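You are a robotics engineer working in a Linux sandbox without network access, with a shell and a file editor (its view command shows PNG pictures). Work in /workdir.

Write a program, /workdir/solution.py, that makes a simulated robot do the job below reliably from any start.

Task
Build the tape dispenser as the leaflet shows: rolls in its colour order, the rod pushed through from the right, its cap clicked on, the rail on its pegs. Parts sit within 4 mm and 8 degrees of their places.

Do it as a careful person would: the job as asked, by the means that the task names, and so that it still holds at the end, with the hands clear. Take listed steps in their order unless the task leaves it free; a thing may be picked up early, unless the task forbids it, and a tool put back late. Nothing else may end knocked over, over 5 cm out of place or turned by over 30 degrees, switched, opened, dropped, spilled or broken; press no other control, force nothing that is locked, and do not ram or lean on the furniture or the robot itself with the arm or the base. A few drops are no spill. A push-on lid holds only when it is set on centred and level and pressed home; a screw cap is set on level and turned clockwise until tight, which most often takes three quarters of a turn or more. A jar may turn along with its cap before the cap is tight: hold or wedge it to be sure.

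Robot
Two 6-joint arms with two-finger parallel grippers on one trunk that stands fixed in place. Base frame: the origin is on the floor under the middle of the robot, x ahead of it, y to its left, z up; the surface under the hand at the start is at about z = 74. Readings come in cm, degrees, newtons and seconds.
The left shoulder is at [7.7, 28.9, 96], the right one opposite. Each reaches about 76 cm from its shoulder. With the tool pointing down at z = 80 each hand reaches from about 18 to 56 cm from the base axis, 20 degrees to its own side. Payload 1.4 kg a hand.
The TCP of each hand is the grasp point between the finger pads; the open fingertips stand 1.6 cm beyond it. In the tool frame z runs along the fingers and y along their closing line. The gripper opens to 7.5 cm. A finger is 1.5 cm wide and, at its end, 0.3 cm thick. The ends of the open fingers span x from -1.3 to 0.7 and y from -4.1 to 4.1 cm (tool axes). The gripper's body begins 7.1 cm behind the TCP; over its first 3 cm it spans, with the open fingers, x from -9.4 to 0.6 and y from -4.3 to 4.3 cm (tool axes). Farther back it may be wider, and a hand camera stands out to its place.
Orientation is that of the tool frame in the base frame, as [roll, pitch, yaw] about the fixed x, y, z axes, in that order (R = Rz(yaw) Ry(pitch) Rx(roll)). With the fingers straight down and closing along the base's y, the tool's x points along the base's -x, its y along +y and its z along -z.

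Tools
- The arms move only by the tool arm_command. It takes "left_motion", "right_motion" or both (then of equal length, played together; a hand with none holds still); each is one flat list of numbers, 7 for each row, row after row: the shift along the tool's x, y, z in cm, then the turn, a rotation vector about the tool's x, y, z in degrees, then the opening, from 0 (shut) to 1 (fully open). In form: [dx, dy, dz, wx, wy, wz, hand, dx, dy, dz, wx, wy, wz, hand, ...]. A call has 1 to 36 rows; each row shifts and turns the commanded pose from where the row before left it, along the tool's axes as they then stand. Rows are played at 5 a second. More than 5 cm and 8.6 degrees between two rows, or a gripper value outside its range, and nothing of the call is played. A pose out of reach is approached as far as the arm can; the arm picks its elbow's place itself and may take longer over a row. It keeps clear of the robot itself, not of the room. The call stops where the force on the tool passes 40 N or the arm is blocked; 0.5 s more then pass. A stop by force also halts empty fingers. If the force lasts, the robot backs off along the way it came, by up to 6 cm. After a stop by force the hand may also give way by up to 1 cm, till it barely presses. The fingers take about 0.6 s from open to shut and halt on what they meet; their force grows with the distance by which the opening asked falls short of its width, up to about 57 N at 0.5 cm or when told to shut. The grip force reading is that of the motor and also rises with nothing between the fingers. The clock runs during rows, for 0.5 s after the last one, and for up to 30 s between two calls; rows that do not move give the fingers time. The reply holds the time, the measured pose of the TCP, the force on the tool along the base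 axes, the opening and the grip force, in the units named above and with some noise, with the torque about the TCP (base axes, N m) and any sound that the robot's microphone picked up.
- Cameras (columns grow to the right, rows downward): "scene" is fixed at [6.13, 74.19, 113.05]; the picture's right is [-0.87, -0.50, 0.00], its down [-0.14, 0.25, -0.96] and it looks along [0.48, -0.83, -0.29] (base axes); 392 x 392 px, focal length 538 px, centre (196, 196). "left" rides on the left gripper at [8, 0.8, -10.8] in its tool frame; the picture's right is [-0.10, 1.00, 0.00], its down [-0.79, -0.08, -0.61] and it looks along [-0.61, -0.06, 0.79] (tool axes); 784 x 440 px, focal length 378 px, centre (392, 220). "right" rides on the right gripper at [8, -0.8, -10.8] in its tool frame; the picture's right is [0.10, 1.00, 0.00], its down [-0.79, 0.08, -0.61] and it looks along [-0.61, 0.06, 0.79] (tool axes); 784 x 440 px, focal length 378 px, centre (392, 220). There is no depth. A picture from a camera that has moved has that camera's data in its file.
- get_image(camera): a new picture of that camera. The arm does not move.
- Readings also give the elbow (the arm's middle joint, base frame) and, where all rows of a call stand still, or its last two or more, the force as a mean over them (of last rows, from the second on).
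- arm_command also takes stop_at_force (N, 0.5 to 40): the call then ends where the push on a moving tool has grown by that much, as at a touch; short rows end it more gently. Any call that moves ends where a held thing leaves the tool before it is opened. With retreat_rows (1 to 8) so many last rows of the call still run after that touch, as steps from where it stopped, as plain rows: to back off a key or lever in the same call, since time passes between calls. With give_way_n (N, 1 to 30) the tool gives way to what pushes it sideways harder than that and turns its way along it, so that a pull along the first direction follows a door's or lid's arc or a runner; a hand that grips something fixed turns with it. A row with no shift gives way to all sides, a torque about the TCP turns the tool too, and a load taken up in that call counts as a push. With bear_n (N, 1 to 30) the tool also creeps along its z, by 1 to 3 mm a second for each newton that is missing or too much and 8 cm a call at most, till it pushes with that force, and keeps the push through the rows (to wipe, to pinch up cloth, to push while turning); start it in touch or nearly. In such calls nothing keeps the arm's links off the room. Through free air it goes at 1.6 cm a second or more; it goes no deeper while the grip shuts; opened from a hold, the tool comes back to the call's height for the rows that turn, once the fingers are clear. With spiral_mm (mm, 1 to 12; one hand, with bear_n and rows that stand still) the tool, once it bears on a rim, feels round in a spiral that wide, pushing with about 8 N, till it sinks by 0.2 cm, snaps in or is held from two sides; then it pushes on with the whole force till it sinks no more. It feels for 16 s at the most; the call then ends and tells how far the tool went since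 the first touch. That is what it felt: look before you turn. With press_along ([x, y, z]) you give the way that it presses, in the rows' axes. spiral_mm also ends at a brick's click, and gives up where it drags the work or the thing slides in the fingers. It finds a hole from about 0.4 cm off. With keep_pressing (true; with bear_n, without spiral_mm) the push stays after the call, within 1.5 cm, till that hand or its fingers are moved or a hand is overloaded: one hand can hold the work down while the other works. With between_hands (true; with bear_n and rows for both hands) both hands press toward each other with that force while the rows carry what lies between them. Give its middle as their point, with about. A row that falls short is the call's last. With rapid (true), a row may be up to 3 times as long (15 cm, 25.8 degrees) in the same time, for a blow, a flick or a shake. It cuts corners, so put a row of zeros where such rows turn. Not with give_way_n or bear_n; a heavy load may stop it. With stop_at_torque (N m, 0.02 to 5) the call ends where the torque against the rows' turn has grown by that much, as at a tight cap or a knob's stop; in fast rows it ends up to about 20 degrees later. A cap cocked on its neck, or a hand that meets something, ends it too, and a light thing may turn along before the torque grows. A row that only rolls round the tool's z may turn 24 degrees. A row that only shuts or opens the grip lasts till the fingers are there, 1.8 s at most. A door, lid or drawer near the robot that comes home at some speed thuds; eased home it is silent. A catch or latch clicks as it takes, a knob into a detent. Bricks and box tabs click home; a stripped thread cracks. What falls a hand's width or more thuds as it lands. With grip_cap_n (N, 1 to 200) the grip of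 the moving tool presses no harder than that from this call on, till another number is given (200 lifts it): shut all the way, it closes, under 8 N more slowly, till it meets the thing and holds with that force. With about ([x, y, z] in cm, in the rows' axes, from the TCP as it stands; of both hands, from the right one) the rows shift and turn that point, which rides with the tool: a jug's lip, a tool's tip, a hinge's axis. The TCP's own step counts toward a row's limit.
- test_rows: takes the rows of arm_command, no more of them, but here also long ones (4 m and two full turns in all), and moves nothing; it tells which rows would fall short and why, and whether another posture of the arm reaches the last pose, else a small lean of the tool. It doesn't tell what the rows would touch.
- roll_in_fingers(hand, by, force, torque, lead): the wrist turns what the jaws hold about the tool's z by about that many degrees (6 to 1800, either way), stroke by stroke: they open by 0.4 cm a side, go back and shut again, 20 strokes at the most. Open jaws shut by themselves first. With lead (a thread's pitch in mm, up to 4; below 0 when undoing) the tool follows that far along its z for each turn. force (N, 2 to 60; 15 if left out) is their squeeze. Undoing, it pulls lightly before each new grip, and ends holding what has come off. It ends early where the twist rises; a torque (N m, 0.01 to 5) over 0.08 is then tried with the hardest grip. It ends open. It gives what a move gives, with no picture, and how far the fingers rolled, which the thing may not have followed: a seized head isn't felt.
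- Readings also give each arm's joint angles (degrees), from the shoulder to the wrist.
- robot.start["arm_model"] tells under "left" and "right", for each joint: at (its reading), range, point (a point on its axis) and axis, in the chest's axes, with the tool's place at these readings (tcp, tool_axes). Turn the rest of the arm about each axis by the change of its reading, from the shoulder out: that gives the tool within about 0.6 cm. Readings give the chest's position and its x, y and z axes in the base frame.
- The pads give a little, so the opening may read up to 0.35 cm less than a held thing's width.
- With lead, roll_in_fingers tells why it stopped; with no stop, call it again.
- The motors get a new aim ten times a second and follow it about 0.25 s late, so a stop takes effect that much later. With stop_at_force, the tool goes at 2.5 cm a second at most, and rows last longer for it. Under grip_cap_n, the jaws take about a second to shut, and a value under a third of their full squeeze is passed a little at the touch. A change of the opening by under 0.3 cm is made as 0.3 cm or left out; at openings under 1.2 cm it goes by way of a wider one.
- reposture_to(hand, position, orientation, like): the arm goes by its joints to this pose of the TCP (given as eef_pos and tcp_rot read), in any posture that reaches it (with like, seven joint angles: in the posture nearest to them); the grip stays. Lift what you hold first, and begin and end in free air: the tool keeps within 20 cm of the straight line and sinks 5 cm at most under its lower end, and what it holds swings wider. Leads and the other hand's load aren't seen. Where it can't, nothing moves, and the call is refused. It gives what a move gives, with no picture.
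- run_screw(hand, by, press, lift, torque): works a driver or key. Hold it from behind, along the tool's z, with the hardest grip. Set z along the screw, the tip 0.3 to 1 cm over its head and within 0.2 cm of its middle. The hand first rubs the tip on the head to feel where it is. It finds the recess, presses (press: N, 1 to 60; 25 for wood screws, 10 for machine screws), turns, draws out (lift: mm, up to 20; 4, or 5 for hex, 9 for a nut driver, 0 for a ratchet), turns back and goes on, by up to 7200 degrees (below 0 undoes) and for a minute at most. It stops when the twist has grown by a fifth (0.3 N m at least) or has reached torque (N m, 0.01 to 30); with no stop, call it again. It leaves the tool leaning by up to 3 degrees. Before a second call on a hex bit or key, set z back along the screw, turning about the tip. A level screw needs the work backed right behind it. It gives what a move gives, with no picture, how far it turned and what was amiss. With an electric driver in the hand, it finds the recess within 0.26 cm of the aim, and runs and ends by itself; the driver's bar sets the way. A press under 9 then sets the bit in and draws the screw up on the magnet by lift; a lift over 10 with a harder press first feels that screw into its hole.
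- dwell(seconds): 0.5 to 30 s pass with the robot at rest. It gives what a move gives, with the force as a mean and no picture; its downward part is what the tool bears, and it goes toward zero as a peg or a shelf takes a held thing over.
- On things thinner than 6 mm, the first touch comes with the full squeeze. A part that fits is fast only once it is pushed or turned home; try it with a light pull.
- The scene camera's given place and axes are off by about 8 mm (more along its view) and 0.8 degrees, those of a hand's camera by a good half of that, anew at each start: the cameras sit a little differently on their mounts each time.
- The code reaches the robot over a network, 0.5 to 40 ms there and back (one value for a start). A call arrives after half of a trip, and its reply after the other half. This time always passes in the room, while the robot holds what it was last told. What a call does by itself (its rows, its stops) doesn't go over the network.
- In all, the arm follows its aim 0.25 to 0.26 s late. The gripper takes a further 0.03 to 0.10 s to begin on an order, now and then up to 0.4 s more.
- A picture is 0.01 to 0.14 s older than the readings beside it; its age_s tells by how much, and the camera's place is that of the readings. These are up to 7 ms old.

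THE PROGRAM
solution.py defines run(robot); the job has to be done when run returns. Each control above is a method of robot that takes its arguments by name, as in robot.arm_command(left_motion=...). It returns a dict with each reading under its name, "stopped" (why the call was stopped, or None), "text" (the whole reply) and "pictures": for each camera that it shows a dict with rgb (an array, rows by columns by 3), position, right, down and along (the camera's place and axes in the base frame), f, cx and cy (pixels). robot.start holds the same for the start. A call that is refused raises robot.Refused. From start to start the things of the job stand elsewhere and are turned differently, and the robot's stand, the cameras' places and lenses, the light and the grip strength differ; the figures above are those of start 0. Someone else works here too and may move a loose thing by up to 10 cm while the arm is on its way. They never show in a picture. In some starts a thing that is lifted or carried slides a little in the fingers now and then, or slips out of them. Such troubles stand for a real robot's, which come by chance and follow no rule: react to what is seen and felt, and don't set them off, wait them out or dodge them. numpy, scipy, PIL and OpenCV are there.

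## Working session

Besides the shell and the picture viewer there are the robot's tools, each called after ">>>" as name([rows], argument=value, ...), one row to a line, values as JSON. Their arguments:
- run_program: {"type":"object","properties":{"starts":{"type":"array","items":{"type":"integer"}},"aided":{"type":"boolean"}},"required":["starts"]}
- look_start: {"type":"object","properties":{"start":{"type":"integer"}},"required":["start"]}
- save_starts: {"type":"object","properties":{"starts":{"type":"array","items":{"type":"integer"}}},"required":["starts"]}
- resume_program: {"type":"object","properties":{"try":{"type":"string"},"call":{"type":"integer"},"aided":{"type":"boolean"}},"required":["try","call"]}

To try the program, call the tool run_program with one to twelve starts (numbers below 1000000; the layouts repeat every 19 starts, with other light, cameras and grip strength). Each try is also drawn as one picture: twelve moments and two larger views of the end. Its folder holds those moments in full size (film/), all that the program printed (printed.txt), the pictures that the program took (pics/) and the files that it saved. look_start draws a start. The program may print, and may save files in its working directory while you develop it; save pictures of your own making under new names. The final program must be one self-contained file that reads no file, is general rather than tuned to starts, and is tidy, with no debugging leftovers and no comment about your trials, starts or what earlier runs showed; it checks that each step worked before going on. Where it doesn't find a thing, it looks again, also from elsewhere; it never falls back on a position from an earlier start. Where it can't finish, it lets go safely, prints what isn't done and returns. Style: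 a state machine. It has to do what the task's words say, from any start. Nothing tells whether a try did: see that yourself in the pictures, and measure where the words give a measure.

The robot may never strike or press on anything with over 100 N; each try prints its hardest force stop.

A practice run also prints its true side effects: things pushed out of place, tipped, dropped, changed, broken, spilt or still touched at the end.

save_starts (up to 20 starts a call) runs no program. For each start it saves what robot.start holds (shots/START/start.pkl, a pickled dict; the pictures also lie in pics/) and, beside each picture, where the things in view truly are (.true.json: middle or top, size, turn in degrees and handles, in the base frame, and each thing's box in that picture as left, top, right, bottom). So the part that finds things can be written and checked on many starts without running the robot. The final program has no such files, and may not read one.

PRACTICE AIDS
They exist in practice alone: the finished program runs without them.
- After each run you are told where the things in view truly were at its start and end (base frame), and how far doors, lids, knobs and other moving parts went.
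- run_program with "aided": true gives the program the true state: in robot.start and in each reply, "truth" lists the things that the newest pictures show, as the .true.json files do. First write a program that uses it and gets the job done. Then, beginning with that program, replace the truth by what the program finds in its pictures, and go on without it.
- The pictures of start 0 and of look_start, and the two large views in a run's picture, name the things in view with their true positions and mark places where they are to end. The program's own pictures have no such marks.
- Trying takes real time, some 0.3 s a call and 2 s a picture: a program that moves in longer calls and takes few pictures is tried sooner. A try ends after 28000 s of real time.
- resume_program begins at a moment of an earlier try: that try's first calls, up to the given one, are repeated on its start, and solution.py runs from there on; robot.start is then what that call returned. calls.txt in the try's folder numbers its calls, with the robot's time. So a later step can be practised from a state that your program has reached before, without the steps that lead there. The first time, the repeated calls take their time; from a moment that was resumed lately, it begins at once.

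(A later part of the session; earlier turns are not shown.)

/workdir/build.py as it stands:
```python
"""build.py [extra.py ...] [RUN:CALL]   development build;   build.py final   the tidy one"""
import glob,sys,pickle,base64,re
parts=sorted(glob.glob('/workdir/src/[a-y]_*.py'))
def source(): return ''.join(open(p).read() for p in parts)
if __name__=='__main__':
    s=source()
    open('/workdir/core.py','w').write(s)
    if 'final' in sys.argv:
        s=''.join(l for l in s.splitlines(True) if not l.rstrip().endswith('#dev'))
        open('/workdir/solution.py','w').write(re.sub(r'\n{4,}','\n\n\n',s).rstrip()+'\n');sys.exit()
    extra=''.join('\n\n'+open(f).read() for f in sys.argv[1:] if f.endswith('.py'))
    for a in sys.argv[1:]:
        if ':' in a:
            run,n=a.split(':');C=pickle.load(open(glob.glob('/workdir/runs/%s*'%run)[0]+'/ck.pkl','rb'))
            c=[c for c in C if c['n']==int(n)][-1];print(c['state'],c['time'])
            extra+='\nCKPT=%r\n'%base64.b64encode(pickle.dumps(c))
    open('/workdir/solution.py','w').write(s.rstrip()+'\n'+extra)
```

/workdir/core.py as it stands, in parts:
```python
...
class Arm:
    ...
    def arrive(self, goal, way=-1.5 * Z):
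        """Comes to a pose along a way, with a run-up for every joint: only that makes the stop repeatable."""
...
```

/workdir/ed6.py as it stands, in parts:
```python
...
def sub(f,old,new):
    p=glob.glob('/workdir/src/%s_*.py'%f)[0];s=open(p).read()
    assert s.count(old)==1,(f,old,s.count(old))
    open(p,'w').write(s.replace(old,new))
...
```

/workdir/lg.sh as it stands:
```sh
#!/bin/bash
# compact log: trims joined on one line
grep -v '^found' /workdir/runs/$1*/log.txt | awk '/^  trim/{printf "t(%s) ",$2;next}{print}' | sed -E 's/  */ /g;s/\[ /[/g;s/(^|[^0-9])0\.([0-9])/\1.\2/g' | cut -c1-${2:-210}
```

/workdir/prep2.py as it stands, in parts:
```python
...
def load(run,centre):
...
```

>>> resume_program(try="066_start99", call=177)

```text
start 99: the program ran to its end; ended at 1043 s after 426 calls; force stops 0; side effects: none; picture: runs/076_start99/film.png
truly, at the start (base frame, cm): dispenser base middle [53.1, 7.2, 76.8], turned 103.0 degrees; divider middle [49.4, 46.9, 78.5], turned -90.0 degrees; divider middle [49.4, 42.9, 78.5], turned -90.0 degrees; divider middle [49.5, 38.9, 78.5], turned -90.0 degrees; divider middle [49.5, 34.9, 78.5], turned -90.0 degrees; divider middle [49.5, 30.9, 78.5], turned -90.0 degrees; divider middle [49.6, 26.9, 78.5], turned -90.0 degrees; washi tape middle [36.4, -18.9, 77.2], turned 178.0 degrees; washi tape middle [36.5, -30.1, 77.2], turned 178.0 degrees; washi tape middle [36.4, -7.7, 77.2], turned 178.0 degrees; washi tape middle [36.5, -24.5, 77.2], turned 178.0 degrees; washi tape middle [36.4, -13.3, 77.2], turned 178.0 degrees; dispenser rod middle [54.4, -18.2, 76.2], turned -98.0 degrees; front rail middle [35.0, 18.8, 76.3], turned -69.0 degrees; end cap middle [36.5, 30.8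, 76.2], turned -90.0 degrees; folded teal t-shirt middle [59.6, -53.2, 77.1], turned -89.0 degrees
truly, at the end (base frame, cm): dispenser base middle [28.2, 3.7, 76.8], turned -94.0 degrees; divider middle [30.0, 12.0, 80.0], turned 86.0 degrees; divider middle [29.8, 8.7, 80.0], turned 86.0 degrees; divider middle [29.6, 5.3, 80.0], turned 86.0 degrees; divider middle [29.3, 1.9, 80.0], turned 86.0 degrees; divider middle [29.1, -1.5, 80.0], turned -94.0 degrees; divider middle [28.9, -4.9, 80.0], turned -94.0 degrees; washi tape middle [29.8, 10.5, 79.8], turned 176.0 degrees; washi tape middle [29.6, 7.2, 79.8], turned 176.0 degrees; washi tape middle [29.4, 3.8, 79.8], turned -4.0 degrees; washi tape middle [29.2, 0.4, 79.8], turned 176.0 degrees; washi tape middle [29.0, -3.0, 79.8], turned 176.0 degrees; dispenser rod middle [29.5, 3.2, 79.8], turned -4.0 degrees; front rail middle [24.6, 3.9, 79.0], turned -94.0 degrees; end cap middle [30.2, 13.4, 79.8], turned -4.0 degrees; blue project board middle [41.8, 8.5, 75.1], turned -90.0 degrees
The dispenser is built.
```

```bash
cd /workdir && ./lg.sh 076 160 | awk '/== set_roll/{p=1} /== set_rail/{p=0} !p' | grep -E '^(==|poise|guided|pressed|TROUBLE|seated|track)'; grep -c TROUBLE runs/076*/log.txt; python3 build.py xdev.py
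```

```text
== set_divider call 177 t 411.20
track [.04 .03 -.1 ] .86 146 -.9/1.00 -3.5/.98 -4.7/1.00 -3.5/1.00 .0/.00
poise [-.15 -.24 -.24 -.16 -.17 -.24 -.15 -.24 -.23 -.16 -.17 -.23]
track [-.02 .02 -.13] .92 148 -3.7/.97 -3.4/.98 -3.7/1.00 -3.2/1.00 .0/.00
poise [-0. .01 .02 .03 .03 .02 -0. .02 -.02 .03 .03 -.02]
guided [.07 -.27 .16 -.09 .12 -.19]
track [.07 -.01 -.15] .86 158 -4.4/.98 -4.9/.94 -4.1/.97 -2.8/.94 -2.5/.88
seated divider [-.15 -.09 -.11 1.47 -.39 .11] .86 141
== set_rail call 548 t 949.30
track [-.06 .03 -.23] .61 232 -2.0/.80 -2.0/.72 .1/.91 -.7/.80 -.6/.73 -.5/.70
poise [-1.59 .29 .64 -1.7 .29 .67]
track [-.03 0. .14] .63 276 -.5/.91 -.8/.81 .5/.90 .4/.48 -.4/.74 -.3/.71
poise [.19 .14 -.04 .2 .14 -.09]
track [0. -.01 .03] .70 265 -1.4/.85 -.1/.77 .9/.90 .0/.38 -.5/.72 -.2/.77
poise [-.07 -.21 .06 -.05 -.21 -0. ]
track [-0. -.02 -.02] .67 267 -.3/.87 -2.1/.74 .1/.88 .5/.26 -.6/.78 -.5/.70
poise [-.06 -.06 -.21 -.01 -.06 -.25]
guided [.04 -.21 1.02 -.47 -.18 -.07]
guided [-.04 .11 -.16 .66 .37 .15]
track [0. -.01 -.03] .68 269 .2/.85 -1.6/.75 .9/.93 .5/.26 -.6/.79 -.4/.73
poise [-.17 .05 -.21 -.17 .05 .12]
track [-0. .01 .02] .65 264 -.1/.88 -.5/.79 .5/.90 .2/.38 -.7/.78 -.2/.76
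poise [-.05 -.19 .1 -.14 -.19 .16]
track [-.01 -.01 .06] .73 265 -.3/.88 -.5/.78 -.2/.85 .1/.14 -.6/.78 -.2/.80
poise [-.02 .09 -.03 .04 .09 .05]
guided [.1 .01 .12 .01 -.02 .1 ]
pressed 3 steps 5.8 N short .75 False
track [0. .02 .02] .52 311 -1.0/.75 -1.3/.74 1.1/.86 -.6/.97 -.7/.77 -.4/.88
seated rail [.05 -.01 -0. -.01 .06 -.12] .95 169
== inspect call 596 t 1016.00
track [-.02 .02 .11] .63 106 -.1/.73 -.1/.85 .0/.79 .6/.81 -.2/.87 .4/.92
track [-.01 0. -.12] .70 89 -.2/.72 -.4/.96 -.0/.84 .5/.91 -.1/.78 .3/.96
== end call 603 t 1043.00
0
```

>>> run_program(starts=[90,238,334,281,333,274,263,314,285,309])

```text
start 90: the program ran to its end; ended at 948 s after 558 calls; force stops 0; side effects: none; picture: runs/077_start90/film.png
truly, at the start (base frame, cm): dispenser base middle [43.4, -3.4, 76.8], turned 103.0 degrees; divider middle [40.6, 30.2, 78.5], turned -90.0 degrees; divider middle [40.6, 26.2, 78.5], turned -90.0 degrees; divider middle [40.6, 22.2, 78.5], turned -90.0 degrees; divider middle [40.6, 18.2, 78.5], turned -90.0 degrees; divider middle [40.6, 14.2, 78.5], turned -90.0 degrees; divider middle [40.6, 10.2, 78.5], turned -90.0 degrees; washi tape middle [27.2, -35.6, 77.2], turned -178.0 degrees; washi tape middle [27.2, -46.8, 77.2], turned -178.0 degrees; washi tape middle [27.1, -24.4, 77.2], turned -178.0 degrees; washi tape middle [27.2, -41.2, 77.2], turned -178.0 degrees; washi tape middle [27.1, -30.0, 77.2], turned -178.0 degrees; dispenser rod middle [45.2, -35.0, 76.2], turned -98.0 degrees; front rail middle [24.5, -2.9, 76.3], turned 66.0 degrees; end cap middle [27.6, 14.1, 76.2], turned -90.0 degrees; blue project board middle [32.6, -8.4, 75.1], turned -90.0 degrees
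truly, at the end (base frame, cm): dispenser base middle [29.9, 0.7, 76.8], turned -94.0 degrees; divider middle [31.7, 9.1, 80.0], turned -94.0 degrees; divider middle [31.5, 5.7, 80.0], turned -94.0 degrees; divider middle [31.3, 2.3, 80.0], turned -94.0 degrees; divider middle [31.1, -1.0, 80.0], turned -94.0 degrees; divider middle [30.8, -4.5, 80.0], turned -94.0 degrees; divider middle [30.6, -7.8, 80.0], turned -94.0 degrees; washi tape middle [31.6, 7.3, 79.8], turned 176.0 degrees; washi tape middle [31.4, 4.2, 79.8], turned -4.0 degrees; washi tape middle [31.1, 0.8, 79.8], turned -4.0 degrees; washi tape middle [30.9, -2.6, 79.8], turned 176.0 degrees; washi tape middle [30.7, -6.0, 79.8], turned 176.0 degrees; dispenser rod middle [31.2, 0.3, 79.8], turned 176.0 degrees; front rail middle [26.3, 1.0, 79.0], turned 86.0 degrees; end cap middle [31.8, 10.5, 79.8], turned 176.0 degrees; blue project board middle [32.7, -8.3, 75.1], turned -90.0 degrees
The dispenser is built.

start 238: the program ran to its end; ended at 1027 s after 593 calls; force stops 0; side effects: none; picture: runs/077_start238/film.png
truly, at the start (base frame, cm): dispenser base middle [47.5, 2.9, 76.8], turned 99.0 degrees; divider middle [44.1, 39.9, 78.5], turned -90.0 degrees; divider middle [44.1, 35.9, 78.5], turned -90.0 degrees; divider middle [44.1, 31.9, 78.5], turned -90.0 degrees; divider middle [44.1, 27.9, 78.5], turned -90.0 degrees; divider middle [44.1, 23.9, 78.5], turned -90.0 degrees; divider middle [44.1, 19.9, 78.5], turned -90.0 degrees; washi tape middle [30.7, -25.9, 77.2], turned 179.0 degrees; washi tape middle [30.7, -37.1, 77.2], turned 179.0 degrees; washi tape middle [30.7, -14.7, 77.2], turned 179.0 degrees; washi tape middle [30.7, -31.5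, 77.2], turned 179.0 degrees; washi tape middle [30.7, -20.3, 77.2], turned 179.0 degrees; dispenser rod middle [48.7, -25.3, 76.2], turned -98.0 degrees; front rail middle [29.7, -7.5, 76.3], turned -11.0 degrees; end cap middle [31.1, 23.8, 76.2], turned -90.0 degrees; blue project board middle [36.1, 1.3, 75.1], turned -90.0 degrees
truly, at the end (base frame, cm): dispenser base middle [32.3, 3.3, 76.8], turned -94.0 degrees; divider middle [34.1, 11.6, 80.0], turned 86.0 degrees; divider middle [33.8, 8.3, 80.0], turned 86.0 degrees; divider middle [33.6, 5.0, 80.0], turned -94.0 degrees; divider middle [33.4, 1.5, 80.0], turned -94.0 degrees; divider middle [33.1, -1.9, 80.0], turned -94.0 degrees; divider middle [32.8, -5.3, 80.0], turned -94.0 degrees; washi tape middle [34.0, 10.1, 79.8], turned -4.0 degrees; washi tape middle [33.7, 6.8, 79.8], turned -4.0 degrees; washi tape middle [33.5, 3.5, 79.8], turned -4.0 degrees; washi tape middle [33.2, 0.0, 79.8], turned -4.0 degrees; washi tape middle [33.0, -3.4, 79.8], turned 176.0 degrees; dispenser rod middle [33.5, 2.8, 79.8], turned -4.0 degrees; front rail middle [28.7, 3.6, 79.0], turned -94.0 degrees; end cap middle [34.3, 13.0, 79.8], turned -4.0 degrees; folded teal t-shirt middle [54.5, -58.2, 77.1], turned -89.0 degrees
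The dispenser is built.

start 334: the program ran to its end; ended at 979 s after 572 calls; force stops 0; side effects: none; picture: runs/077_start334/film.png
truly, at the start (base frame, cm): dispenser base middle [38.6, 6.0, 76.8], turned -90.0 degrees; divider middle [41.3, 43.0, 78.5], turned -90.0 degrees; divider middle [41.3, 39.0, 78.5], turned -90.0 degrees; divider middle [41.3, 35.0, 78.5], turned -90.0 degrees; divider middle [41.3, 31.0, 78.5], turned -90.0 degrees; divider middle [41.3, 27.0, 78.5], turned -90.0 degrees; divider middle [41.3, 23.0, 78.5], turned -90.0 degrees; washi tape middle [27.7, -22.7, 77.2], turned -180.0 degrees; washi tape middle [27.7, -33.9, 77.2], turned -180.0 degrees; washi tape middle [27.8, -11.5, 77.2], turned -180.0 degrees; washi tape middle [27.7, -28.3, 77.2], turned -180.0 degrees; washi tape middle [27.8, -17.1, 77.2], turned -180.0 degrees; dispenser rod middle [45.7, -22.2, 76.2], turned -91.0 degrees; front rail middle [23.0, 17.5, 76.3], turned -81.0 degrees; end cap middle [28.3, 27.0, 76.2], turned -90.0 degrees; blue project board middle [33.3, 4.5, 75.1], turned -90.0 degrees
truly, at the end (base frame, cm): dispenser base middle [33.0, 3.7, 76.8], turned -95.0 degrees; divider middle [34.8, 12.1, 80.0], turned 85.0 degrees; divider middle [34.6, 8.7, 80.0], turned 85.0 degrees; divider middle [34.3, 5.4, 80.0], turned 85.0 degrees; divider middle [34.1, 1.9, 80.0], turned -95.0 degrees; divider middle [33.8, -1.5, 80.0], turned -94.0 degrees; divider middle [33.5, -4.8, 80.0], turned -95.0 degrees; washi tape middle [34.7, 10.3, 79.8], turned -5.0 degrees; washi tape middle [34.4, 7.1, 79.8], turned 175.0 degrees; washi tape middle [34.2, 3.8, 79.8], turned 175.0 degrees; washi tape middle [33.9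, 0.4, 79.8], turned -5.0 degrees; washi tape middle [33.6, -3.0, 79.8], turned -5.0 degrees; dispenser rod middle [34.2, 3.2, 79.8], turned -4.0 degrees; front rail middle [29.3, 4.0, 79.0], turned -95.0 degrees; end cap middle [34.9, 13.4, 79.8], turned -4.0 degrees; folded teal t-shirt middle [49.5, -53.2, 77.1], turned -89.0 degrees
The dispenser is built.

start 281: the program ran to its end; ended at 1127 s after 608 calls; force stops 0; side effects: none; picture: runs/077_start281/film.png
truly, at the start (base frame, cm): dispenser base middle [37.6, 13.8, 76.8], turned 99.0 degrees; divider middle [40.2, 51.6, 78.5], turned -90.0 degrees; divider middle [40.2, 47.6, 78.5], turned -90.0 degrees; divider middle [40.2, 43.6, 78.5], turned -90.0 degrees; divider middle [40.2, 39.6, 78.5], turned -90.0 degrees; divider middle [40.2, 35.6, 78.5], turned -90.0 degrees; divider middle [40.2, 31.6, 78.5], turned -90.0 degrees; washi tape middle [26.8, -14.1, 77.2], turned 179.0 degrees; washi tape middle [26.8, -25.3, 77.2], turned 179.0 degrees; washi tape middle [26.8, -2.9, 77.2], turned 179.0 degrees; washi tape middle [26.8, -19.7, 77.2], turned 179.0 degrees; washi tape middle [26.8, -8.5, 77.2], turned 179.0 degrees; dispenser rod middle [44.8, -13.6, 76.2], turned -93.0 degrees; front rail middle [21.2, 14.3, 76.3], turned -63.0 degrees; end cap middle [27.2, 35.6, 76.2], turned -90.0 degrees; blue project board middle [32.2, 13.1, 75.1], turned -90.0 degrees
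truly, at the end (base frame, cm): dispenser base middle [36.9, 2.4, 76.8], turned -95.0 degrees; divider middle [38.8, 10.8, 80.0], turned 85.0 degrees; divider middle [38.5, 7.4, 80.0], turned 85.0 degrees; divider middle [38.2, 4.1, 80.0], turned 85.0 degrees; divider middle [38.0, 0.6, 80.0], turned 86.0 degrees; divider middle [37.7, -2.8, 80.0], turned 85.0 degrees; divider middle [37.5, -6.2, 80.0], turned -95.0 degrees; washi tape middle [38.7, 9.3, 79.8], turned -5.0 degrees; washi tape middle [38.4, 5.9, 79.8], turned -5.0 degrees; washi tape middle [38.1, 2.5, 79.8], turned -5.0 degrees; washi tape middle [37.9, -0.9, 79.8], turned -5.0 degrees; washi tape middle [37.5, -4.3, 79.8], turned -5.0 degrees; dispenser rod middle [38.2, 1.9, 79.8], turned -4.0 degrees; front rail middle [33.3, 2.7, 79.0], turned -95.0 degrees; end cap middle [39.0, 12.2, 79.8], turned 176.0 degrees; folded teal t-shirt middle [49.6, -48.2, 77.1], turned -89.0 degrees
place_base: the base is not in the fingers
The dispenser is built.

start 333: the program ran to its end; ended at 988 s after 555 calls; force stops 0; side effects: none; picture: runs/077_start333/film.png
truly, at the start (base frame, cm): dispenser base middle [47.5, 2.9, 76.8], turned 99.0 degrees; divider middle [44.1, 39.9, 78.5], turned -90.0 degrees; divider middle [44.1, 35.9, 78.5], turned -90.0 degrees; divider middle [44.1, 31.9, 78.5], turned -90.0 degrees; divider middle [44.1, 27.9, 78.5], turned -90.0 degrees; divider middle [44.1, 23.9, 78.5], turned -90.0 degrees; divider middle [44.1, 19.9, 78.5], turned -90.0 degrees; washi tape middle [30.7, -25.9, 77.2], turned 179.0 degrees; washi tape middle [30.7, -37.1, 77.2], turned 179.0 degrees; washi tape middle [30.7, -14.7, 77.2], turned 179.0 degrees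; washi tape middle [30.7, -31.5, 77.2], turned 179.0 degrees; washi tape middle [30.7, -20.3, 77.2], turned 179.0 degrees; dispenser rod middle [48.7, -25.3, 76.2], turned -98.0 degrees; front rail middle [29.7, -7.5, 76.3], turned -11.0 degrees; end cap middle [31.1, 23.8, 76.2], turned -90.0 degrees; blue project board middle [36.1, 1.3, 75.1], turned -90.0 degrees
truly, at the end (base frame, cm): dispenser base middle [32.2, 3.6, 76.8], turned -94.0 degrees; divider middle [34.0, 11.9, 80.0], turned 86.0 degrees; divider middle [33.8, 8.6, 80.0], turned 86.0 degrees; divider middle [33.5, 5.2, 80.0], turned -94.0 degrees; divider middle [33.3, 1.8, 80.0], turned -94.0 degrees; divider middle [33.0, -1.6, 80.0], turned -94.0 degrees; divider middle [32.9, -5.0, 80.0], turned -94.0 degrees; washi tape middle [33.9, 10.4, 79.8], turned 176.0 degrees; washi tape middle [33.6, 7.0, 79.8], turned -4.0 degrees; washi tape middle [33.4, 3.7, 79.8], turned -4.0 degrees; washi tape middle [33.2, 0.3, 79.8], turned 176.0 degrees; washi tape middle [33.0, -3.1, 79.8], turned 176.0 degrees; dispenser rod middle [33.5, 3.0, 79.8], turned -4.0 degrees; front rail middle [28.6, 3.8, 79.0], turned -94.0 degrees; end cap middle [34.2, 13.3, 79.8], turned -4.0 degrees; folded teal t-shirt middle [54.5, -58.2, 77.1], turned -89.0 degrees
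The dispenser is built.

start 274: the program ran to its end; ended at 1000 s after 571 calls; force stops 0; side effects: none; picture: runs/077_start274/film.png
truly, at the start (base frame, cm): dispenser base middle [34.9, 4.6, 76.8], turned 97.0 degrees; divider middle [39.3, 38.8, 78.5], turned -88.0 degrees; divider middle [39.4, 34.8, 78.5], turned -88.0 degrees; divider middle [39.5, 30.8, 78.5], turned -88.0 degrees; divider middle [39.6, 26.8, 78.5], turned -88.0 degrees; divider middle [39.7, 22.8, 78.5], turned -88.0 degrees; divider middle [39.8, 18.8, 78.5], turned -88.0 degrees; washi tape middle [27.5, -27.2, 77.2], turned -177.0 degrees; washi tape middle [27.8, -38.4, 77.2], turned -177.0 degrees; washi tape middle [27.2, -16.0, 77.2], turned -177.0 degrees; washi tape middle [27.7, -32.8, 77.2], turned -177.0 degrees; washi tape middle [27.4, -21.6, 77.2], turned -177.0 degrees; dispenser rod middle [45.5, -26.2, 76.2], turned -90.0 degrees; front rail middle [21.7, 11.1, 76.3], turned 61.0 degrees; end cap middle [26.7, 22.5, 76.2], turned -88.0 degrees; blue project board middle [32.3, 0.1, 75.1], turned -88.0 degrees
truly, at the end (base frame, cm): dispenser base middle [33.8, 2.3, 76.8], turned -93.0 degrees; divider middle [35.5, 10.7, 80.0], turned 87.0 degrees; divider middle [35.3, 7.4, 80.0], turned 87.0 degrees; divider middle [35.1, 4.0, 80.0], turned -93.0 degrees; divider middle [34.9, 0.6, 80.0], turned -93.0 degrees; divider middle [34.7, -2.8, 80.0], turned -93.0 degrees; divider middle [34.5, -6.2, 80.0], turned -93.0 degrees; washi tape middle [35.4, 9.2, 79.8], turned -3.0 degrees; washi tape middle [35.2, 5.8, 79.8], turned 177.0 degrees; washi tape middle [35.0, 2.4, 79.8], turned -3.0 degrees; washi tape middle [34.8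, -0.9, 79.8], turned -3.0 degrees; washi tape middle [34.6, -4.3, 79.8], turned -3.0 degrees; dispenser rod middle [35.1, 1.8, 79.8], turned -3.0 degrees; front rail middle [30.2, 2.6, 79.0], turned 87.0 degrees; end cap middle [35.6, 12.0, 79.8], turned -3.0 degrees; folded teal t-shirt middle [49.6, -63.2, 77.1], turned -89.0 degrees
The dispenser is built.

start 263: the program ran to its end; ended at 962 s after 544 calls; force stops 0; side effects: none; picture: runs/077_start263/film.png
truly, at the start (base frame, cm): dispenser base middle [39.3, 12.4, 76.8], turned -75.0 degrees; divider middle [39.0, 48.8, 78.5], turned -89.0 degrees; divider middle [39.1, 44.8, 78.5], turned -89.0 degrees; divider middle [39.2, 40.8, 78.5], turned -89.0 degrees; divider middle [39.3, 36.8, 78.5], turned -89.0 degrees; divider middle [39.4, 32.8, 78.5], turned -89.0 degrees; divider middle [39.5, 28.8, 78.5], turned -89.0 degrees; washi tape middle [27.1, -17.2, 77.2], turned -179.0 degrees; washi tape middle [27.4, -28.4, 77.2], turned -179.0 degrees; washi tape middle [26.8, -6.0, 77.2], turned -179.0 degrees; washi tape middle [27.2, -22.8, 77.2], turned -179.0 degrees; washi tape middle [26.9, -11.6, 77.2], turned -179.0 degrees; dispenser rod middle [45.1, -16.2, 76.2], turned -94.0 degrees; front rail middle [26.3, 6.3, 76.3], turned 97.0 degrees; end cap middle [26.4, 32.5, 76.2], turned -89.0 degrees; blue project board middle [31.9, 10.1, 75.1], turned -89.0 degrees
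truly, at the end (base frame, cm): dispenser base middle [36.7, 3.6, 76.8], turned -93.0 degrees; divider middle [38.4, 12.1, 80.0], turned 86.0 degrees; divider middle [38.2, 8.6, 80.0], turned 87.0 degrees; divider middle [38.0, 5.3, 80.0], turned 87.0 degrees; divider middle [37.8, 1.9, 80.0], turned 87.0 degrees; divider middle [37.6, -1.5, 80.0], turned -93.0 degrees; divider middle [37.5, -4.9, 80.0], turned -93.0 degrees; washi tape middle [38.3, 10.1, 79.8], turned -3.0 degrees; washi tape middle [38.1, 7.0, 79.8], turned -3.0 degrees; washi tape middle [37.9, 3.8, 79.8], turned -3.0 degrees; washi tape middle [37.7, 0.3, 79.8], turned -3.0 degrees; washi tape middle [37.5, -3.0, 79.8], turned -3.0 degrees; dispenser rod middle [38.0, 3.2, 79.8], turned -3.0 degrees; front rail middle [33.1, 3.9, 79.0], turned 86.0 degrees; end cap middle [38.6, 13.4, 79.8], turned -3.0 degrees; folded teal t-shirt middle [49.5, -48.2, 77.1], turned -89.0 degrees
place_base: the base is not where it was
The dispenser is built.

start 314: the program ran to its end; ended at 995 s after 568 calls; force stops 0; side effects: none; picture: runs/077_start314/film.png
truly, at the start (base frame, cm): dispenser base middle [47.5, 2.9, 76.8], turned 99.0 degrees; divider middle [44.1, 39.9, 78.5], turned -90.0 degrees; divider middle [44.1, 35.9, 78.5], turned -90.0 degrees; divider middle [44.1, 31.9, 78.5], turned -90.0 degrees; divider middle [44.1, 27.9, 78.5], turned -90.0 degrees; divider middle [44.1, 23.9, 78.5], turned -90.0 degrees; divider middle [44.1, 19.9, 78.5], turned -90.0 degrees; washi tape middle [30.7, -25.9, 77.2], turned 179.0 degrees; washi tape middle [30.7, -37.1, 77.2], turned 179.0 degrees; washi tape middle [30.7, -14.7, 77.2], turned 179.0 degrees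; washi tape middle [30.7, -31.5, 77.2], turned 179.0 degrees; washi tape middle [30.7, -20.3, 77.2], turned 179.0 degrees; dispenser rod middle [48.7, -25.3, 76.2], turned -98.0 degrees; front rail middle [29.7, -7.5, 76.3], turned -11.0 degrees; end cap middle [31.1, 23.8, 76.2], turned -90.0 degrees; blue project board middle [36.1, 1.3, 75.1], turned -90.0 degrees
truly, at the end (base frame, cm): dispenser base middle [32.3, 2.5, 76.8], turned -95.0 degrees; divider middle [34.3, 10.8, 80.0], turned 85.0 degrees; divider middle [34.0, 7.5, 80.0], turned 86.0 degrees; divider middle [33.7, 4.1, 80.0], turned -95.0 degrees; divider middle [33.4, 0.7, 80.0], turned -95.0 degrees; divider middle [33.1, -2.7, 80.0], turned -95.0 degrees; divider middle [32.8, -6.0, 80.0], turned -95.0 degrees; washi tape middle [34.1, 9.1, 79.8], turned -5.0 degrees; washi tape middle [33.8, 6.0, 79.8], turned -5.0 degrees; washi tape middle [33.6, 2.6, 79.8], turned -5.0 degrees; washi tape middle [33.3, -1.0, 79.8], turned -5.0 degrees; washi tape middle [33.0, -4.4, 79.8], turned -5.0 degrees; dispenser rod middle [33.6, 2.0, 79.8], turned -5.0 degrees; front rail middle [28.7, 2.8, 79.0], turned -95.0 degrees; end cap middle [34.5, 12.2, 79.8], turned -5.0 degrees; folded teal t-shirt middle [54.5, -58.2, 77.1], turned -89.0 degrees
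The dispenser is built.

start 285: the program ran to its end; ended at 947 s after 555 calls; force stops 0; side effects: none; picture: runs/077_start285/film.png
truly, at the start (base frame, cm): dispenser base middle [50.5, 1.6, 76.8], turned -95.0 degrees; divider middle [48.8, 33.8, 78.5], turned -89.0 degrees; divider middle [48.9, 29.8, 78.5], turned -89.0 degrees; divider middle [48.9, 25.8, 78.5], turned -89.0 degrees; divider middle [48.9, 21.8, 78.5], turned -89.0 degrees; divider middle [49.0, 17.8, 78.5], turned -89.0 degrees; divider middle [49.0, 13.8, 78.5], turned -89.0 degrees; washi tape middle [36.0, -32.0, 77.2], turned -176.0 degrees; washi tape middle [36.1, -43.2, 77.2], turned -176.0 degrees; washi tape middle [35.9, -20.8, 77.2], turned -176.0 degrees; washi tape middle [36.1, -37.6, 77.2], turned -176.0 degrees; washi tape middle [35.9, -26.4, 77.2], turned -176.0 degrees; dispenser rod middle [54.0, -31.4, 76.2], turned -96.0 degrees; front rail middle [37.8, 2.1, 76.3], turned 106.0 degrees; end cap middle [36.0, 17.6, 76.2], turned -89.0 degrees; blue project board middle [41.2, -4.8, 75.1], turned -89.0 degrees
truly, at the end (base frame, cm): dispenser base middle [31.7, 1.8, 76.8], turned -94.0 degrees; divider middle [33.6, 10.1, 80.0], turned 86.0 degrees; divider middle [33.3, 6.8, 80.0], turned -94.0 degrees; divider middle [33.1, 3.4, 80.0], turned -94.0 degrees; divider middle [32.8, 0.0, 80.0], turned -94.0 degrees; divider middle [32.6, -3.4, 80.0], turned -94.0 degrees; divider middle [32.3, -6.8, 80.0], turned -94.0 degrees; washi tape middle [33.5, 8.6, 79.8], turned -4.0 degrees; washi tape middle [33.2, 5.2, 79.8], turned -4.0 degrees; washi tape middle [32.9, 1.9, 79.8], turned -4.0 degrees; washi tape middle [32.6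, -1.5, 79.8], turned 176.0 degrees; washi tape middle [32.4, -4.9, 79.8], turned -4.0 degrees; dispenser rod middle [33.0, 1.2, 79.8], turned -4.0 degrees; front rail middle [28.1, 2.1, 79.0], turned -94.0 degrees; end cap middle [33.8, 11.5, 79.8], turned -4.0 degrees; blue project board middle [41.2, -4.7, 75.1], turned -89.0 degrees
The dispenser is built.

start 309: the program ran to its end; ended at 1034 s after 582 calls; force stops 0; side effects: none; picture: runs/077_start309/film.png
truly, at the start (base frame, cm): dispenser base middle [49.4, 2.8, 76.8], turned -178.0 degrees; divider middle [49.0, 33.1, 78.5], turned -89.0 degrees; divider middle [49.1, 29.1, 78.5], turned -89.0 degrees; divider middle [49.2, 25.1, 78.5], turned -89.0 degrees; divider middle [49.2, 21.1, 78.5], turned -89.0 degrees; divider middle [49.3, 17.1, 78.5], turned -89.0 degrees; divider middle [49.4, 13.1, 78.5], turned -89.0 degrees; washi tape middle [36.8, -32.9, 77.2], turned -175.0 degrees; washi tape middle [37.0, -44.0, 77.2], turned -175.0 degrees; washi tape middle [36.6, -21.7, 77.2], turned -175.0 degrees; washi tape middle [36.9, -38.4, 77.2], turned -175.0 degrees; washi tape middle [36.7, -27.3, 77.2], turned -175.0 degrees; dispenser rod middle [54.8, -32.0, 76.2], turned -94.0 degrees; front rail middle [32.9, -9.7, 76.3], turned -89.0 degrees; end cap middle [36.3, 16.8, 76.2], turned -89.0 degrees; blue project board middle [41.7, -5.5, 75.1], turned -89.0 degrees
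truly, at the end (base frame, cm): dispenser base middle [30.5, 1.9, 76.8], turned -93.0 degrees; divider middle [32.3, 10.3, 80.0], turned 87.0 degrees; divider middle [32.1, 7.0, 80.0], turned -93.0 degrees; divider middle [31.9, 3.6, 80.0], turned -93.0 degrees; divider middle [31.7, 0.2, 80.0], turned -94.0 degrees; divider middle [31.5, -3.2, 80.0], turned -93.0 degrees; divider middle [31.3, -6.6, 80.0], turned -93.0 degrees; washi tape middle [32.1, 8.6, 79.8], turned -3.0 degrees; washi tape middle [31.9, 5.4, 79.8], turned -3.0 degrees; washi tape middle [31.8, 2.0, 79.8], turned -3.0 degrees; washi tape middle [31.6, -1.4, 79.8], turned 177.0 degrees; washi tape middle [31.3, -4.7, 79.8], turned 177.0 degrees; dispenser rod middle [31.8, 1.4, 79.8], turned -4.0 degrees; front rail middle [26.9, 2.1, 79.0], turned -93.0 degrees; end cap middle [32.4, 11.6, 79.8], turned -4.0 degrees; blue project board middle [41.8, -5.5, 75.1], turned -89.0 degrees
set_divider: the divider cannot be held steady over its place
The dispenser is built.
```

```bash
cd /workdir && cat fin.py | head -30; python3 fin.py 077 2>&1 | cut -c1-220; for r in 066 077; do for d in runs/${r}_*; do awk '/== set_rail/{p=1} /== inspect/{p=0} p && /^track/{s+=$(NF-7);n++} END{if(n)printf "%s %.2f; ", FILENAME, s/n}' $d/log.txt | sed 's#runs/##;s#/log.txt##'; done; echo; done; for d in runs/077_*; do echo $d $(awk '/== set_rail/{p=1} /== inspect/{p=0} p && /^guided/' $d/log.txt | sed -E 's/[][]/ /g' | awk '{printf "%s ",$4}'); done
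```

```text
import glob,re,sys
for d in sorted(sum([glob.glob('runs/%s*'%r) for r in sys.argv[1:]],[])):
    L=[l for l in open(d+'/log.txt').read().split('\n') if l.startswith('final')]
    last={}
    k=max([i for i,l in enumerate(L) if 'pink' in l],default=None)
    if k is None: continue
    out=[]
    for l in L[k:]:
        n=[float(x) for x in re.findall(r'-?\d+\.?\d*',l)]
        out.append('%s %.2f'%(l.split()[1][:3],n[1])+('/%.1f'%n[3] if 'div' in l else ''))
    print(d[5:],' '.join(out).replace('0.','.').replace('div ',''))
077_start238 pin .11 yel .23 gre .26 blu .21 pur .20 rod -.04 cap -.10 .03/-.1 .02/.1 -.04/1.0 .01/-.1 .01/-.1 .07/-1.1 rai .02
077_start263 pin -.19 yel .03 gre .22 blu .13 pur .25 rod .03 cap -.03 .03/-.4 .01/-.1 .02/-.2 .02/-.1 -.01/.3 .05/-.8 rai .05
077_start274 pin .14 yel .29 gre .16 blu .25 pur .23 rod -.01 cap -.08 .03/-.4 .03/-.4 -.01/.1 .05/-.3 .04/-.4 .01/-.1 rai .04
077_start281 pin .15 yel .11 gre .20 blu .20 pur .20 rod -.04 cap -.08 .00/-.2 .01/-.1 .02/-.1 -.01/.3 .03/-.2 -.01/.1 rai .02
077_start285 pin .13 yel -.06 gre .24 blu .22 pur .25 rod .02 cap -.10 .01/-.1 .01/-.1 .04/-.6 .04/-.4 .02/-.0 .04/-.6 rai .08
077_start309 pin .01 yel .21 gre .25 blu .22 pur .26 rod -.06 cap -.13 .03/-.3 .04/-.6 -.05/.9 .04/-.5 .04/-.6 .03/-.2 rai .03
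077_start314 pin .00 yel .29 gre .29 blu .08 pur .09 rod -.00 cap -.04 .02/-.2 .04/-.4 .03/-.1 .01/.3 .05/-.6 .04/-.4 rai .06
077_start333 pin .03 yel .18 gre .17 blu .21 pur .22 rod -.10 cap -.18 -.01/.1 -.06/.6 .02/-.1 -.04/.4 .02/-.1 .01/-.1 rai -.02
077_start334 pin -.12 yel .22 gre .14 blu .20 pur .15 rod -.00 cap -.11 .05/-.8 .00/-.1 .01/-.1 -.04/.4 -.02/.2 .01/-.2 rai .01
077_start90 pin -.13 yel -.03 gre .16 blu .20 pur .21 rod .02 cap -.08 .02/-.0 .01/-.2 -.02/.0 .01/.1 -.02/.1 -.02/.1 rai .06
066_start93 0.81; 066_start94 0.72; 066_start98 0.95; 066_start99 0.60; 
077_start238 0.78; 077_start263 0.84; 077_start274 0.83; 077_start281 0.81; 077_start285 0.78; 077_start309 0.75; 077_start314 0.76; 077_start333 0.78; 077_start334 0.68; 077_start90 0.67; 
runs/077_start238 1.27 -0.05 0.03
runs/077_start263 0.06
runs/077_start274 0.07
runs/077_start281 0.06
runs/077_start285 0.09
runs/077_start309 0.06
runs/077_start314 0.09
runs/077_start333 0.1
runs/077_start334 0.05
runs/077_start90 0.16
```

View /workdir/runs/077_start90/film.png

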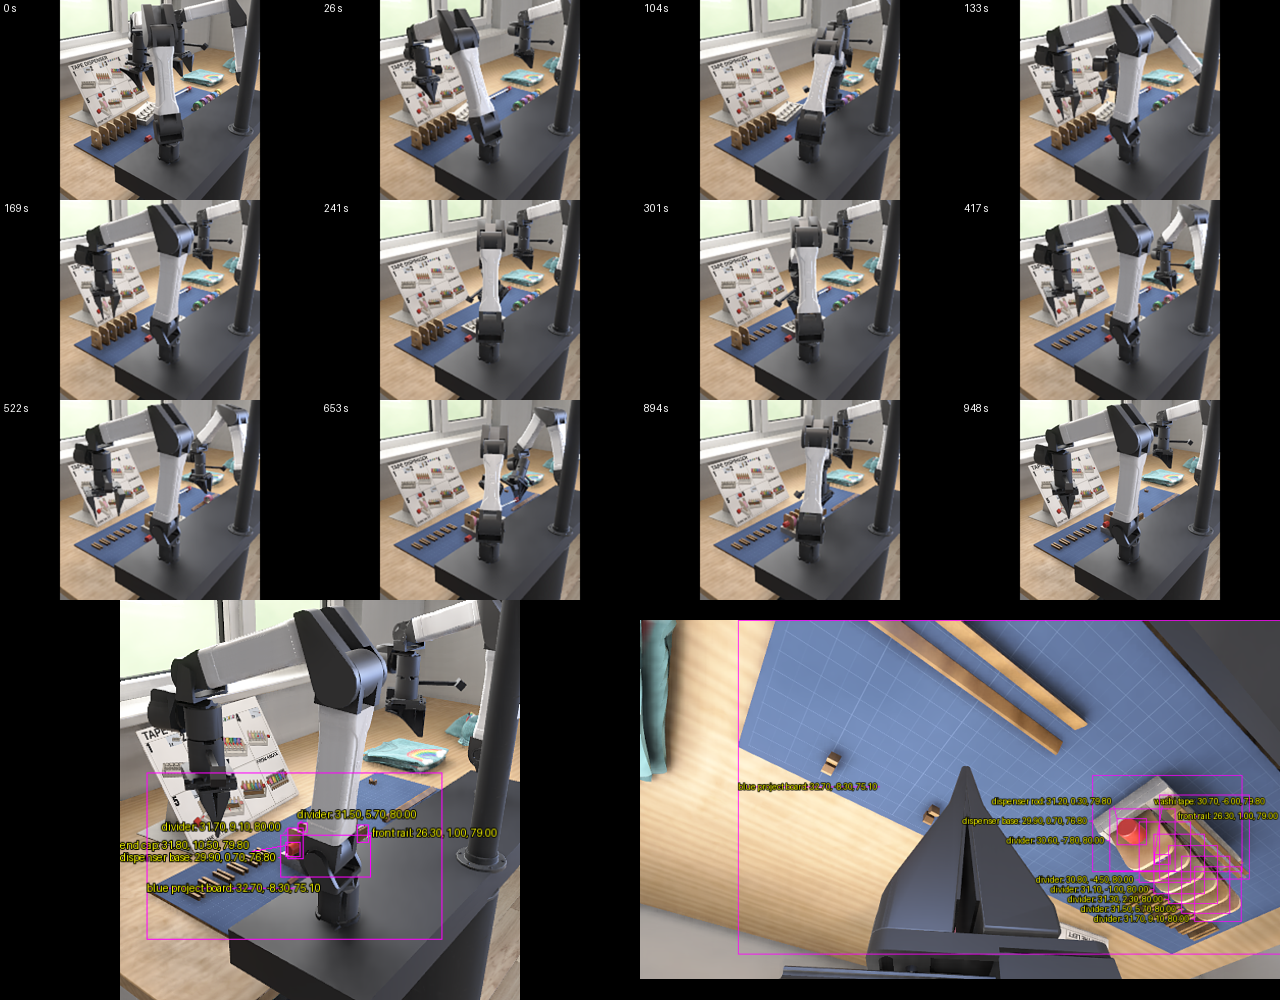

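```bash
cd /workdir && for s in 309 281 263; do echo "--- $s"; ./lg.sh 077_start$s 170 | grep -v '^look' | grep -B14 -A3 TROUBLE; done
```

```text
--- 309
track [-.03 .01 -.32] .99 108 .0/.00 .0/.00 -3.8/1.00
poise [-.02 -.18 .05 -.01 -.2 .05 -.02 -.14 .05 -.01 -.17 .05]
t(.77) look 35 left True [-.03 .07 -.04] 291.00
hold [-0. 0. 0. -0. -.09 .14] .95 146
track [.01 -0. .21] .96 109 .0/.00 .0/.00 .0/.94
poise [-.02 -.19 -.04 -.05 -.19 -.04 -.02 -.18 .01 -.05 -.19 .01]
t(1.51) t(.97) t(2.20) t(3.01) look 36 left True [-0. .11 -.06] 300.60
hold [0. 0. -0. -.02 .04 -.01] .95 147
track [0. 0. .06] .99 108 .0/.00 .0/.00 .1/.94
poise [.03 -.27 .05 .02 -.26 .05 .03 -.28 .07 .02 -.27 .07]
t(2.10) t(1.46) t(1.92) t(2.28) look 37 left True [.03 .14 -.07] 310.20
hold [.01 0. -0. .02 .19 -.2 ] .94 147
track [-0. -0. -.01] .95 111 .0/.00 .0/.00 -.3/.94
poise [-.04 -.26 .02 -.04 -.24 .02 -.04 -.28 .01 -.04 -.27 .01]
t(.73) TROUBLE set_divider the divider cannot be held steady over its place
== recover call 142 t 312.70
== survey call 143 t 315.10
relocate base [-.01 .07 0. 0. 0. -.53] .91 2054
--- 281
site [4.35 -10.54 0. ] 1.93 2050.83
convey base right 1.18 1.14 4.94 [4.35 -10.54 0. ] -5.00 6.40
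relocate base [.02 -0. 0. 0. 0. .08] 1.00 231
at grasp [-.14 -.07 -.17 -.04 .05 -.11]
gripped 4.55 58.50 [-.1 -.02 -.25 .08 -.1 -.11]
STOP stopped in row 10 (right hand): the held thing left the tool; the commanded pose is now the measured one time: 145.3
left_eef_pos: [25.92, 36.25, 96.1]
left_tcp_rot: [-178.7, -2.4, 151.9]
left_wrist_force: [.1, .1, -.2]
left_ft_torque: [.01, .03, -.02]
left_gripper_width: 6.65
left_grip_force: .1

lifted .00 [.17 .16 -.26 .17 -.57 -.01] [1.0, .1, .0]
TROUBLE place_base the base is not in the fingers
== recover call 51 t 145.30
== survey call 53 t 147.60
relocate pink roll [-.01 .01 .02 0. 0. .17] .97 245
--- 263
== get_bearings call 0 t .00
== survey call 4 t 5.60
== read_leaflet call 28 t 64.60
leaflet 5.56 ('pink', 'yellow', 'green', 'blue', 'purple')
== place_base call 31 t 97.30
site [4.64 -7.14 0. ] 1.10 54.98
convey base left .00 .00 4.94 [4.64 -7.14 0. ] -5.00 2.20
relocate base [1.69 .08 0. 0. 0. -1.44] .32 196
TROUBLE place_base the base is not where it was
== recover call 33 t 102.40
== survey call 34 t 104.80
relocate base [.39 -.15 0. 0. 0. -1.43] .27 2611
```

```bash
cd /workdir && ./lg.sh 077_start309 170 | awk '/== set_divider/{n++} n==4||n==5' | grep -vE '^(relocate|look)' | head -60; python3 - <<'EOF'
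import pickle,numpy as np
np.set_printoptions(precision=2,suppress=True,linewidth=200)
T=pickle.load(open('runs/077_start309/trace.pkl','rb'))
for t in T:
    if 278<t['time']<314: print(t['time'],t['hand'],'q',t['q'],'lag',t['aims'][-1]-t['q'],'run',t['aims'][-1]-t['aims'][-min(6,len(t['aims']))],'b0',t['bias'][0])
EOF
```

```text
== set_divider call 114 t 257.80
chose divider left .00 .00
at grasp [.15 -.07 .1 -.02 -.42 .03]
gripped 5.55 27.10 [-.06 -.04 -.31 .07 .28 .01]
lifted 5.55 [.12 -.06 -.11 .07 .47 -.07] [-1.0, -.8, -2.4]
hold [-.01 -.17 .45 -0. -.23 -.39] .96 147
track [0. -.08 .25] .98 105 .0/.00 .0/.00 -3.2/1.00
poise [.15 .36 .76 .11 .36 .76 .15 .32 .82 .1 .31 .82]
t(1.69) t(.97) t(2.45) t(2.95) look 33 left True [.04 .22 -.06] 285.80
hold [.05 .11 .07 -.79 .26 -.14] .95 147
track [.02 -.02 .3 ] .96 101 .0/.00 .0/.00 -.3/.89
poise [.36 .14 .14 .36 .21 .14 .36 .13 .15 .36 .19 .15]
t(.86) look 34 left True [-.04 .12 -.04] 288.40
hold [-.03 -.07 -.05 .5 -.11 .04] .95 147
track [-.03 .01 -.32] .99 108 .0/.00 .0/.00 -3.8/1.00
poise [-.02 -.18 .05 -.01 -.2 .05 -.02 -.14 .05 -.01 -.17 .05]
t(.77) look 35 left True [-.03 .07 -.04] 291.00
hold [-0. 0. 0. -0. -.09 .14] .95 146
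track [.01 -0. .21] .96 109 .0/.00 .0/.00 .0/.94
poise [-.02 -.19 -.04 -.05 -.19 -.04 -.02 -.18 .01 -.05 -.19 .01]
t(1.51) t(.97) t(2.20) t(3.01) look 36 left True [-0. .11 -.06] 300.60
hold [0. 0. -0. -.02 .04 -.01] .95 147
track [0. 0. .06] .99 108 .0/.00 .0/.00 .1/.94
poise [.03 -.27 .05 .02 -.26 .05 .03 -.28 .07 .02 -.27 .07]
t(2.10) t(1.46) t(1.92) t(2.28) look 37 left True [.03 .14 -.07] 310.20
hold [.01 0. -0. .02 .19 -.2 ] .94 147
track [-0. -0. -.01] .95 111 .0/.00 .0/.00 -.3/.94
poise [-.04 -.26 .02 -.04 -.24 .02 -.04 -.28 .01 -.04 -.27 .01]
t(.73) TROUBLE set_divider the divider cannot be held steady over its place
== recover call 142 t 312.70
== survey call 143 t 315.10
== set_divider call 166 t 372.50
hold [.01 .02 .02 -.18 -.02 .12] .96 147
track [0. -.05 .24] .98 109 .0/.00 .0/.00 -3.4/1.00
poise [.09 .11 .88 .1 .14 .88 .09 .01 .88 .1 .05 .88]
t(2.17) t(.50) look 49 left True [-.01 .12 -.07] 383.80
hold [-.02 -.05 -.03 .29 -.19 .08] .93 147
track [.01 -.02 .29] .98 108 .0/.00 .0/.00 -.3/.96
poise [.09 .13 -.05 .06 .1 -.05 .09 .12 -.01 .06 .09 -.01]
t(.38) look 50 left True [.07 .16 -.04] 386.30
hold [.03 .06 .05 -.44 .26 -.18] .91 147
track [0. -.01 .05] .99 106 .0/.00 .0/.00 -.2/.94
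poise [.11 .09 .19 .12 .12 .19 .11 .07 .17 .12 .1 .17]
t(2.58) t(3.28) t(2.02) t(.97) look 51 left True [-.01 .1 -.01] 395.90
hold [-.02 -.03 -.02 .19 -.2 .19] .93 146
track [-.02 .01 -.27] 1.00 111 .0/.00 .0/.00 .1/.94
poise [-.09 -.12 .01 -.12 -.11 .01 -.09 -.09 .04 -.12 -.08 .04]
guided [0. -.11 .25 -.04 -.28 -.24]
track [.01 .1 -.26] .98 128 -2.9/.92 -3.2/.95 -.3/.93
seated divider [-.09 -.08 -.12 1.15 -.26 .16] .92 140
278.8 left q [ 41.46  24.39 105.8   40.79  72.7  -49.9 ] lag [ 0.51  0.62  0.37 -0.37  0.77  0.48] run [ 1.49  1.36  2.75 -3.65  1.83  1.6 ] b0 [-0.01  0.25]
281.1 left q [ 41.84  24.72 105.25  41.45  73.25 -49.9 ] lag [ 0.34  0.43  0.55 -0.8   0.39  0.47] run [ 1.5   3.16  2.7  -3.62  1.84  1.81] b0 [0.2  0.25]
283.5 left q [ 41.61  24.72 104.94  41.38  72.8  -50.14] lag [ 0.53  0.42  0.78 -0.81  0.74  0.71] run [ 1.49  3.15  2.69 -3.63  1.83  1.81] b0 [0.16 0.25]
285.8 left q [ 41.56  24.76 104.71  41.43  72.92 -50.14] lag [ 0.62  0.37  1.07 -0.89  0.7   0.79] run [ 1.49  3.15  2.69 -3.63  1.83  1.81] b0 [0.2  0.25]
288.4 left q [ 42.66  24.94 104.51  41.62  73.86 -49.  ] lag [ 0.6   0.49  0.79 -0.81  0.72  0.56] run [ 1.    3.15  2.69 -3.62  1.    1.  ] b0 [0.27 0.25]
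291.0 left q [ 42.65  24.53 105.26  40.85  73.84 -49.2 ] lag [ 0.36  0.68  0.31 -0.31  0.46  0.47] run [ 1.5   3.15  2.69 -3.63  1.84  1.81] b0 [0.3  0.25]
293.6 left q [ 42.3   24.59 104.77  41.46  73.56 -49.3 ] lag [ 0.6   0.61  0.88 -0.97  0.63  0.51] run [ 1.5   3.16  2.68 -3.63  1.83  1.81] b0 [0.23 0.25]
295.9 left q [ 42.42  24.58 105.39  40.63  73.75 -49.31] lag [ 0.52  0.64  0.35 -0.27  0.46  0.5 ] run [ 1.5   3.17  2.68 -3.63  1.83  1.81] b0 [0.27 0.25]
298.2 left q [ 42.47  24.59 105.27  40.72  73.49 -49.17] lag [ 0.47  0.66  0.34 -0.19  0.67  0.35] run [ 1.5   3.16  2.68 -3.63  1.83  1.81] b0 [0.27 0.25]
300.6 left q [ 42.47  24.85 104.62  41.4   73.4  -49.44] lag [ 0.45  0.43  0.9  -0.73  0.79  0.55] run [ 1.5   3.16  2.68 -3.63  1.83  1.81] b0 [0.25 0.25]
303.1 left q [ 42.65  25.02 104.41  41.45  73.65 -49.26] lag [ 0.25  0.32  0.92 -0.61  0.42  0.3 ] run [ 1.5   3.16  2.68 -3.62  1.84  1.81] b0 [0.24 0.25]
305.5 left q [ 42.47  24.94 104.79  41.18  73.49 -49.35] lag [ 0.35  0.32  0.64 -0.37  0.49  0.32] run [ 1.49  3.15  2.68 -3.62  1.84  1.81] b0 [0.16 0.25]
307.8 left q [ 42.51  24.82 104.59  41.54  73.31 -49.24] lag [ 0.29  0.38  0.8  -0.66  0.64  0.17] run [ 1.49  3.15  2.68 -3.62  1.84  1.81] b0 [0.14 0.25]
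310.2 left q [ 42.44  24.84 104.67  41.43  73.21 -49.4 ] lag [ 0.32  0.35  0.76 -0.6   0.77  0.26] run [ 1.49  3.15  2.68 -3.62  1.84  1.81] b0 [0.1  0.25]
312.7 left q [ 42.56  24.31 104.93  41.52  73.38 -49.52] lag [ 0.27  0.81  0.62 -0.79  0.65  0.48] run [ 1.49  3.15  2.68 -3.62  1.84  1.81] b0 [0.1  0.24]
```

```bash
cd /workdir && python3 - <<'EOF'
from ed6 import sub
sub('i','for attempt in range(6):','for attempt in range(8):')
sub('i','''            for _ in range(4):
                arm.arrive(aim''','''            for _ in range(6):
                arm.arrive(aim''')
EOF
python3 build.py xdev.py; df -h /workdir | tail -1
```

```text
/dev/vda        252G  5.2G   76G   7% /
```

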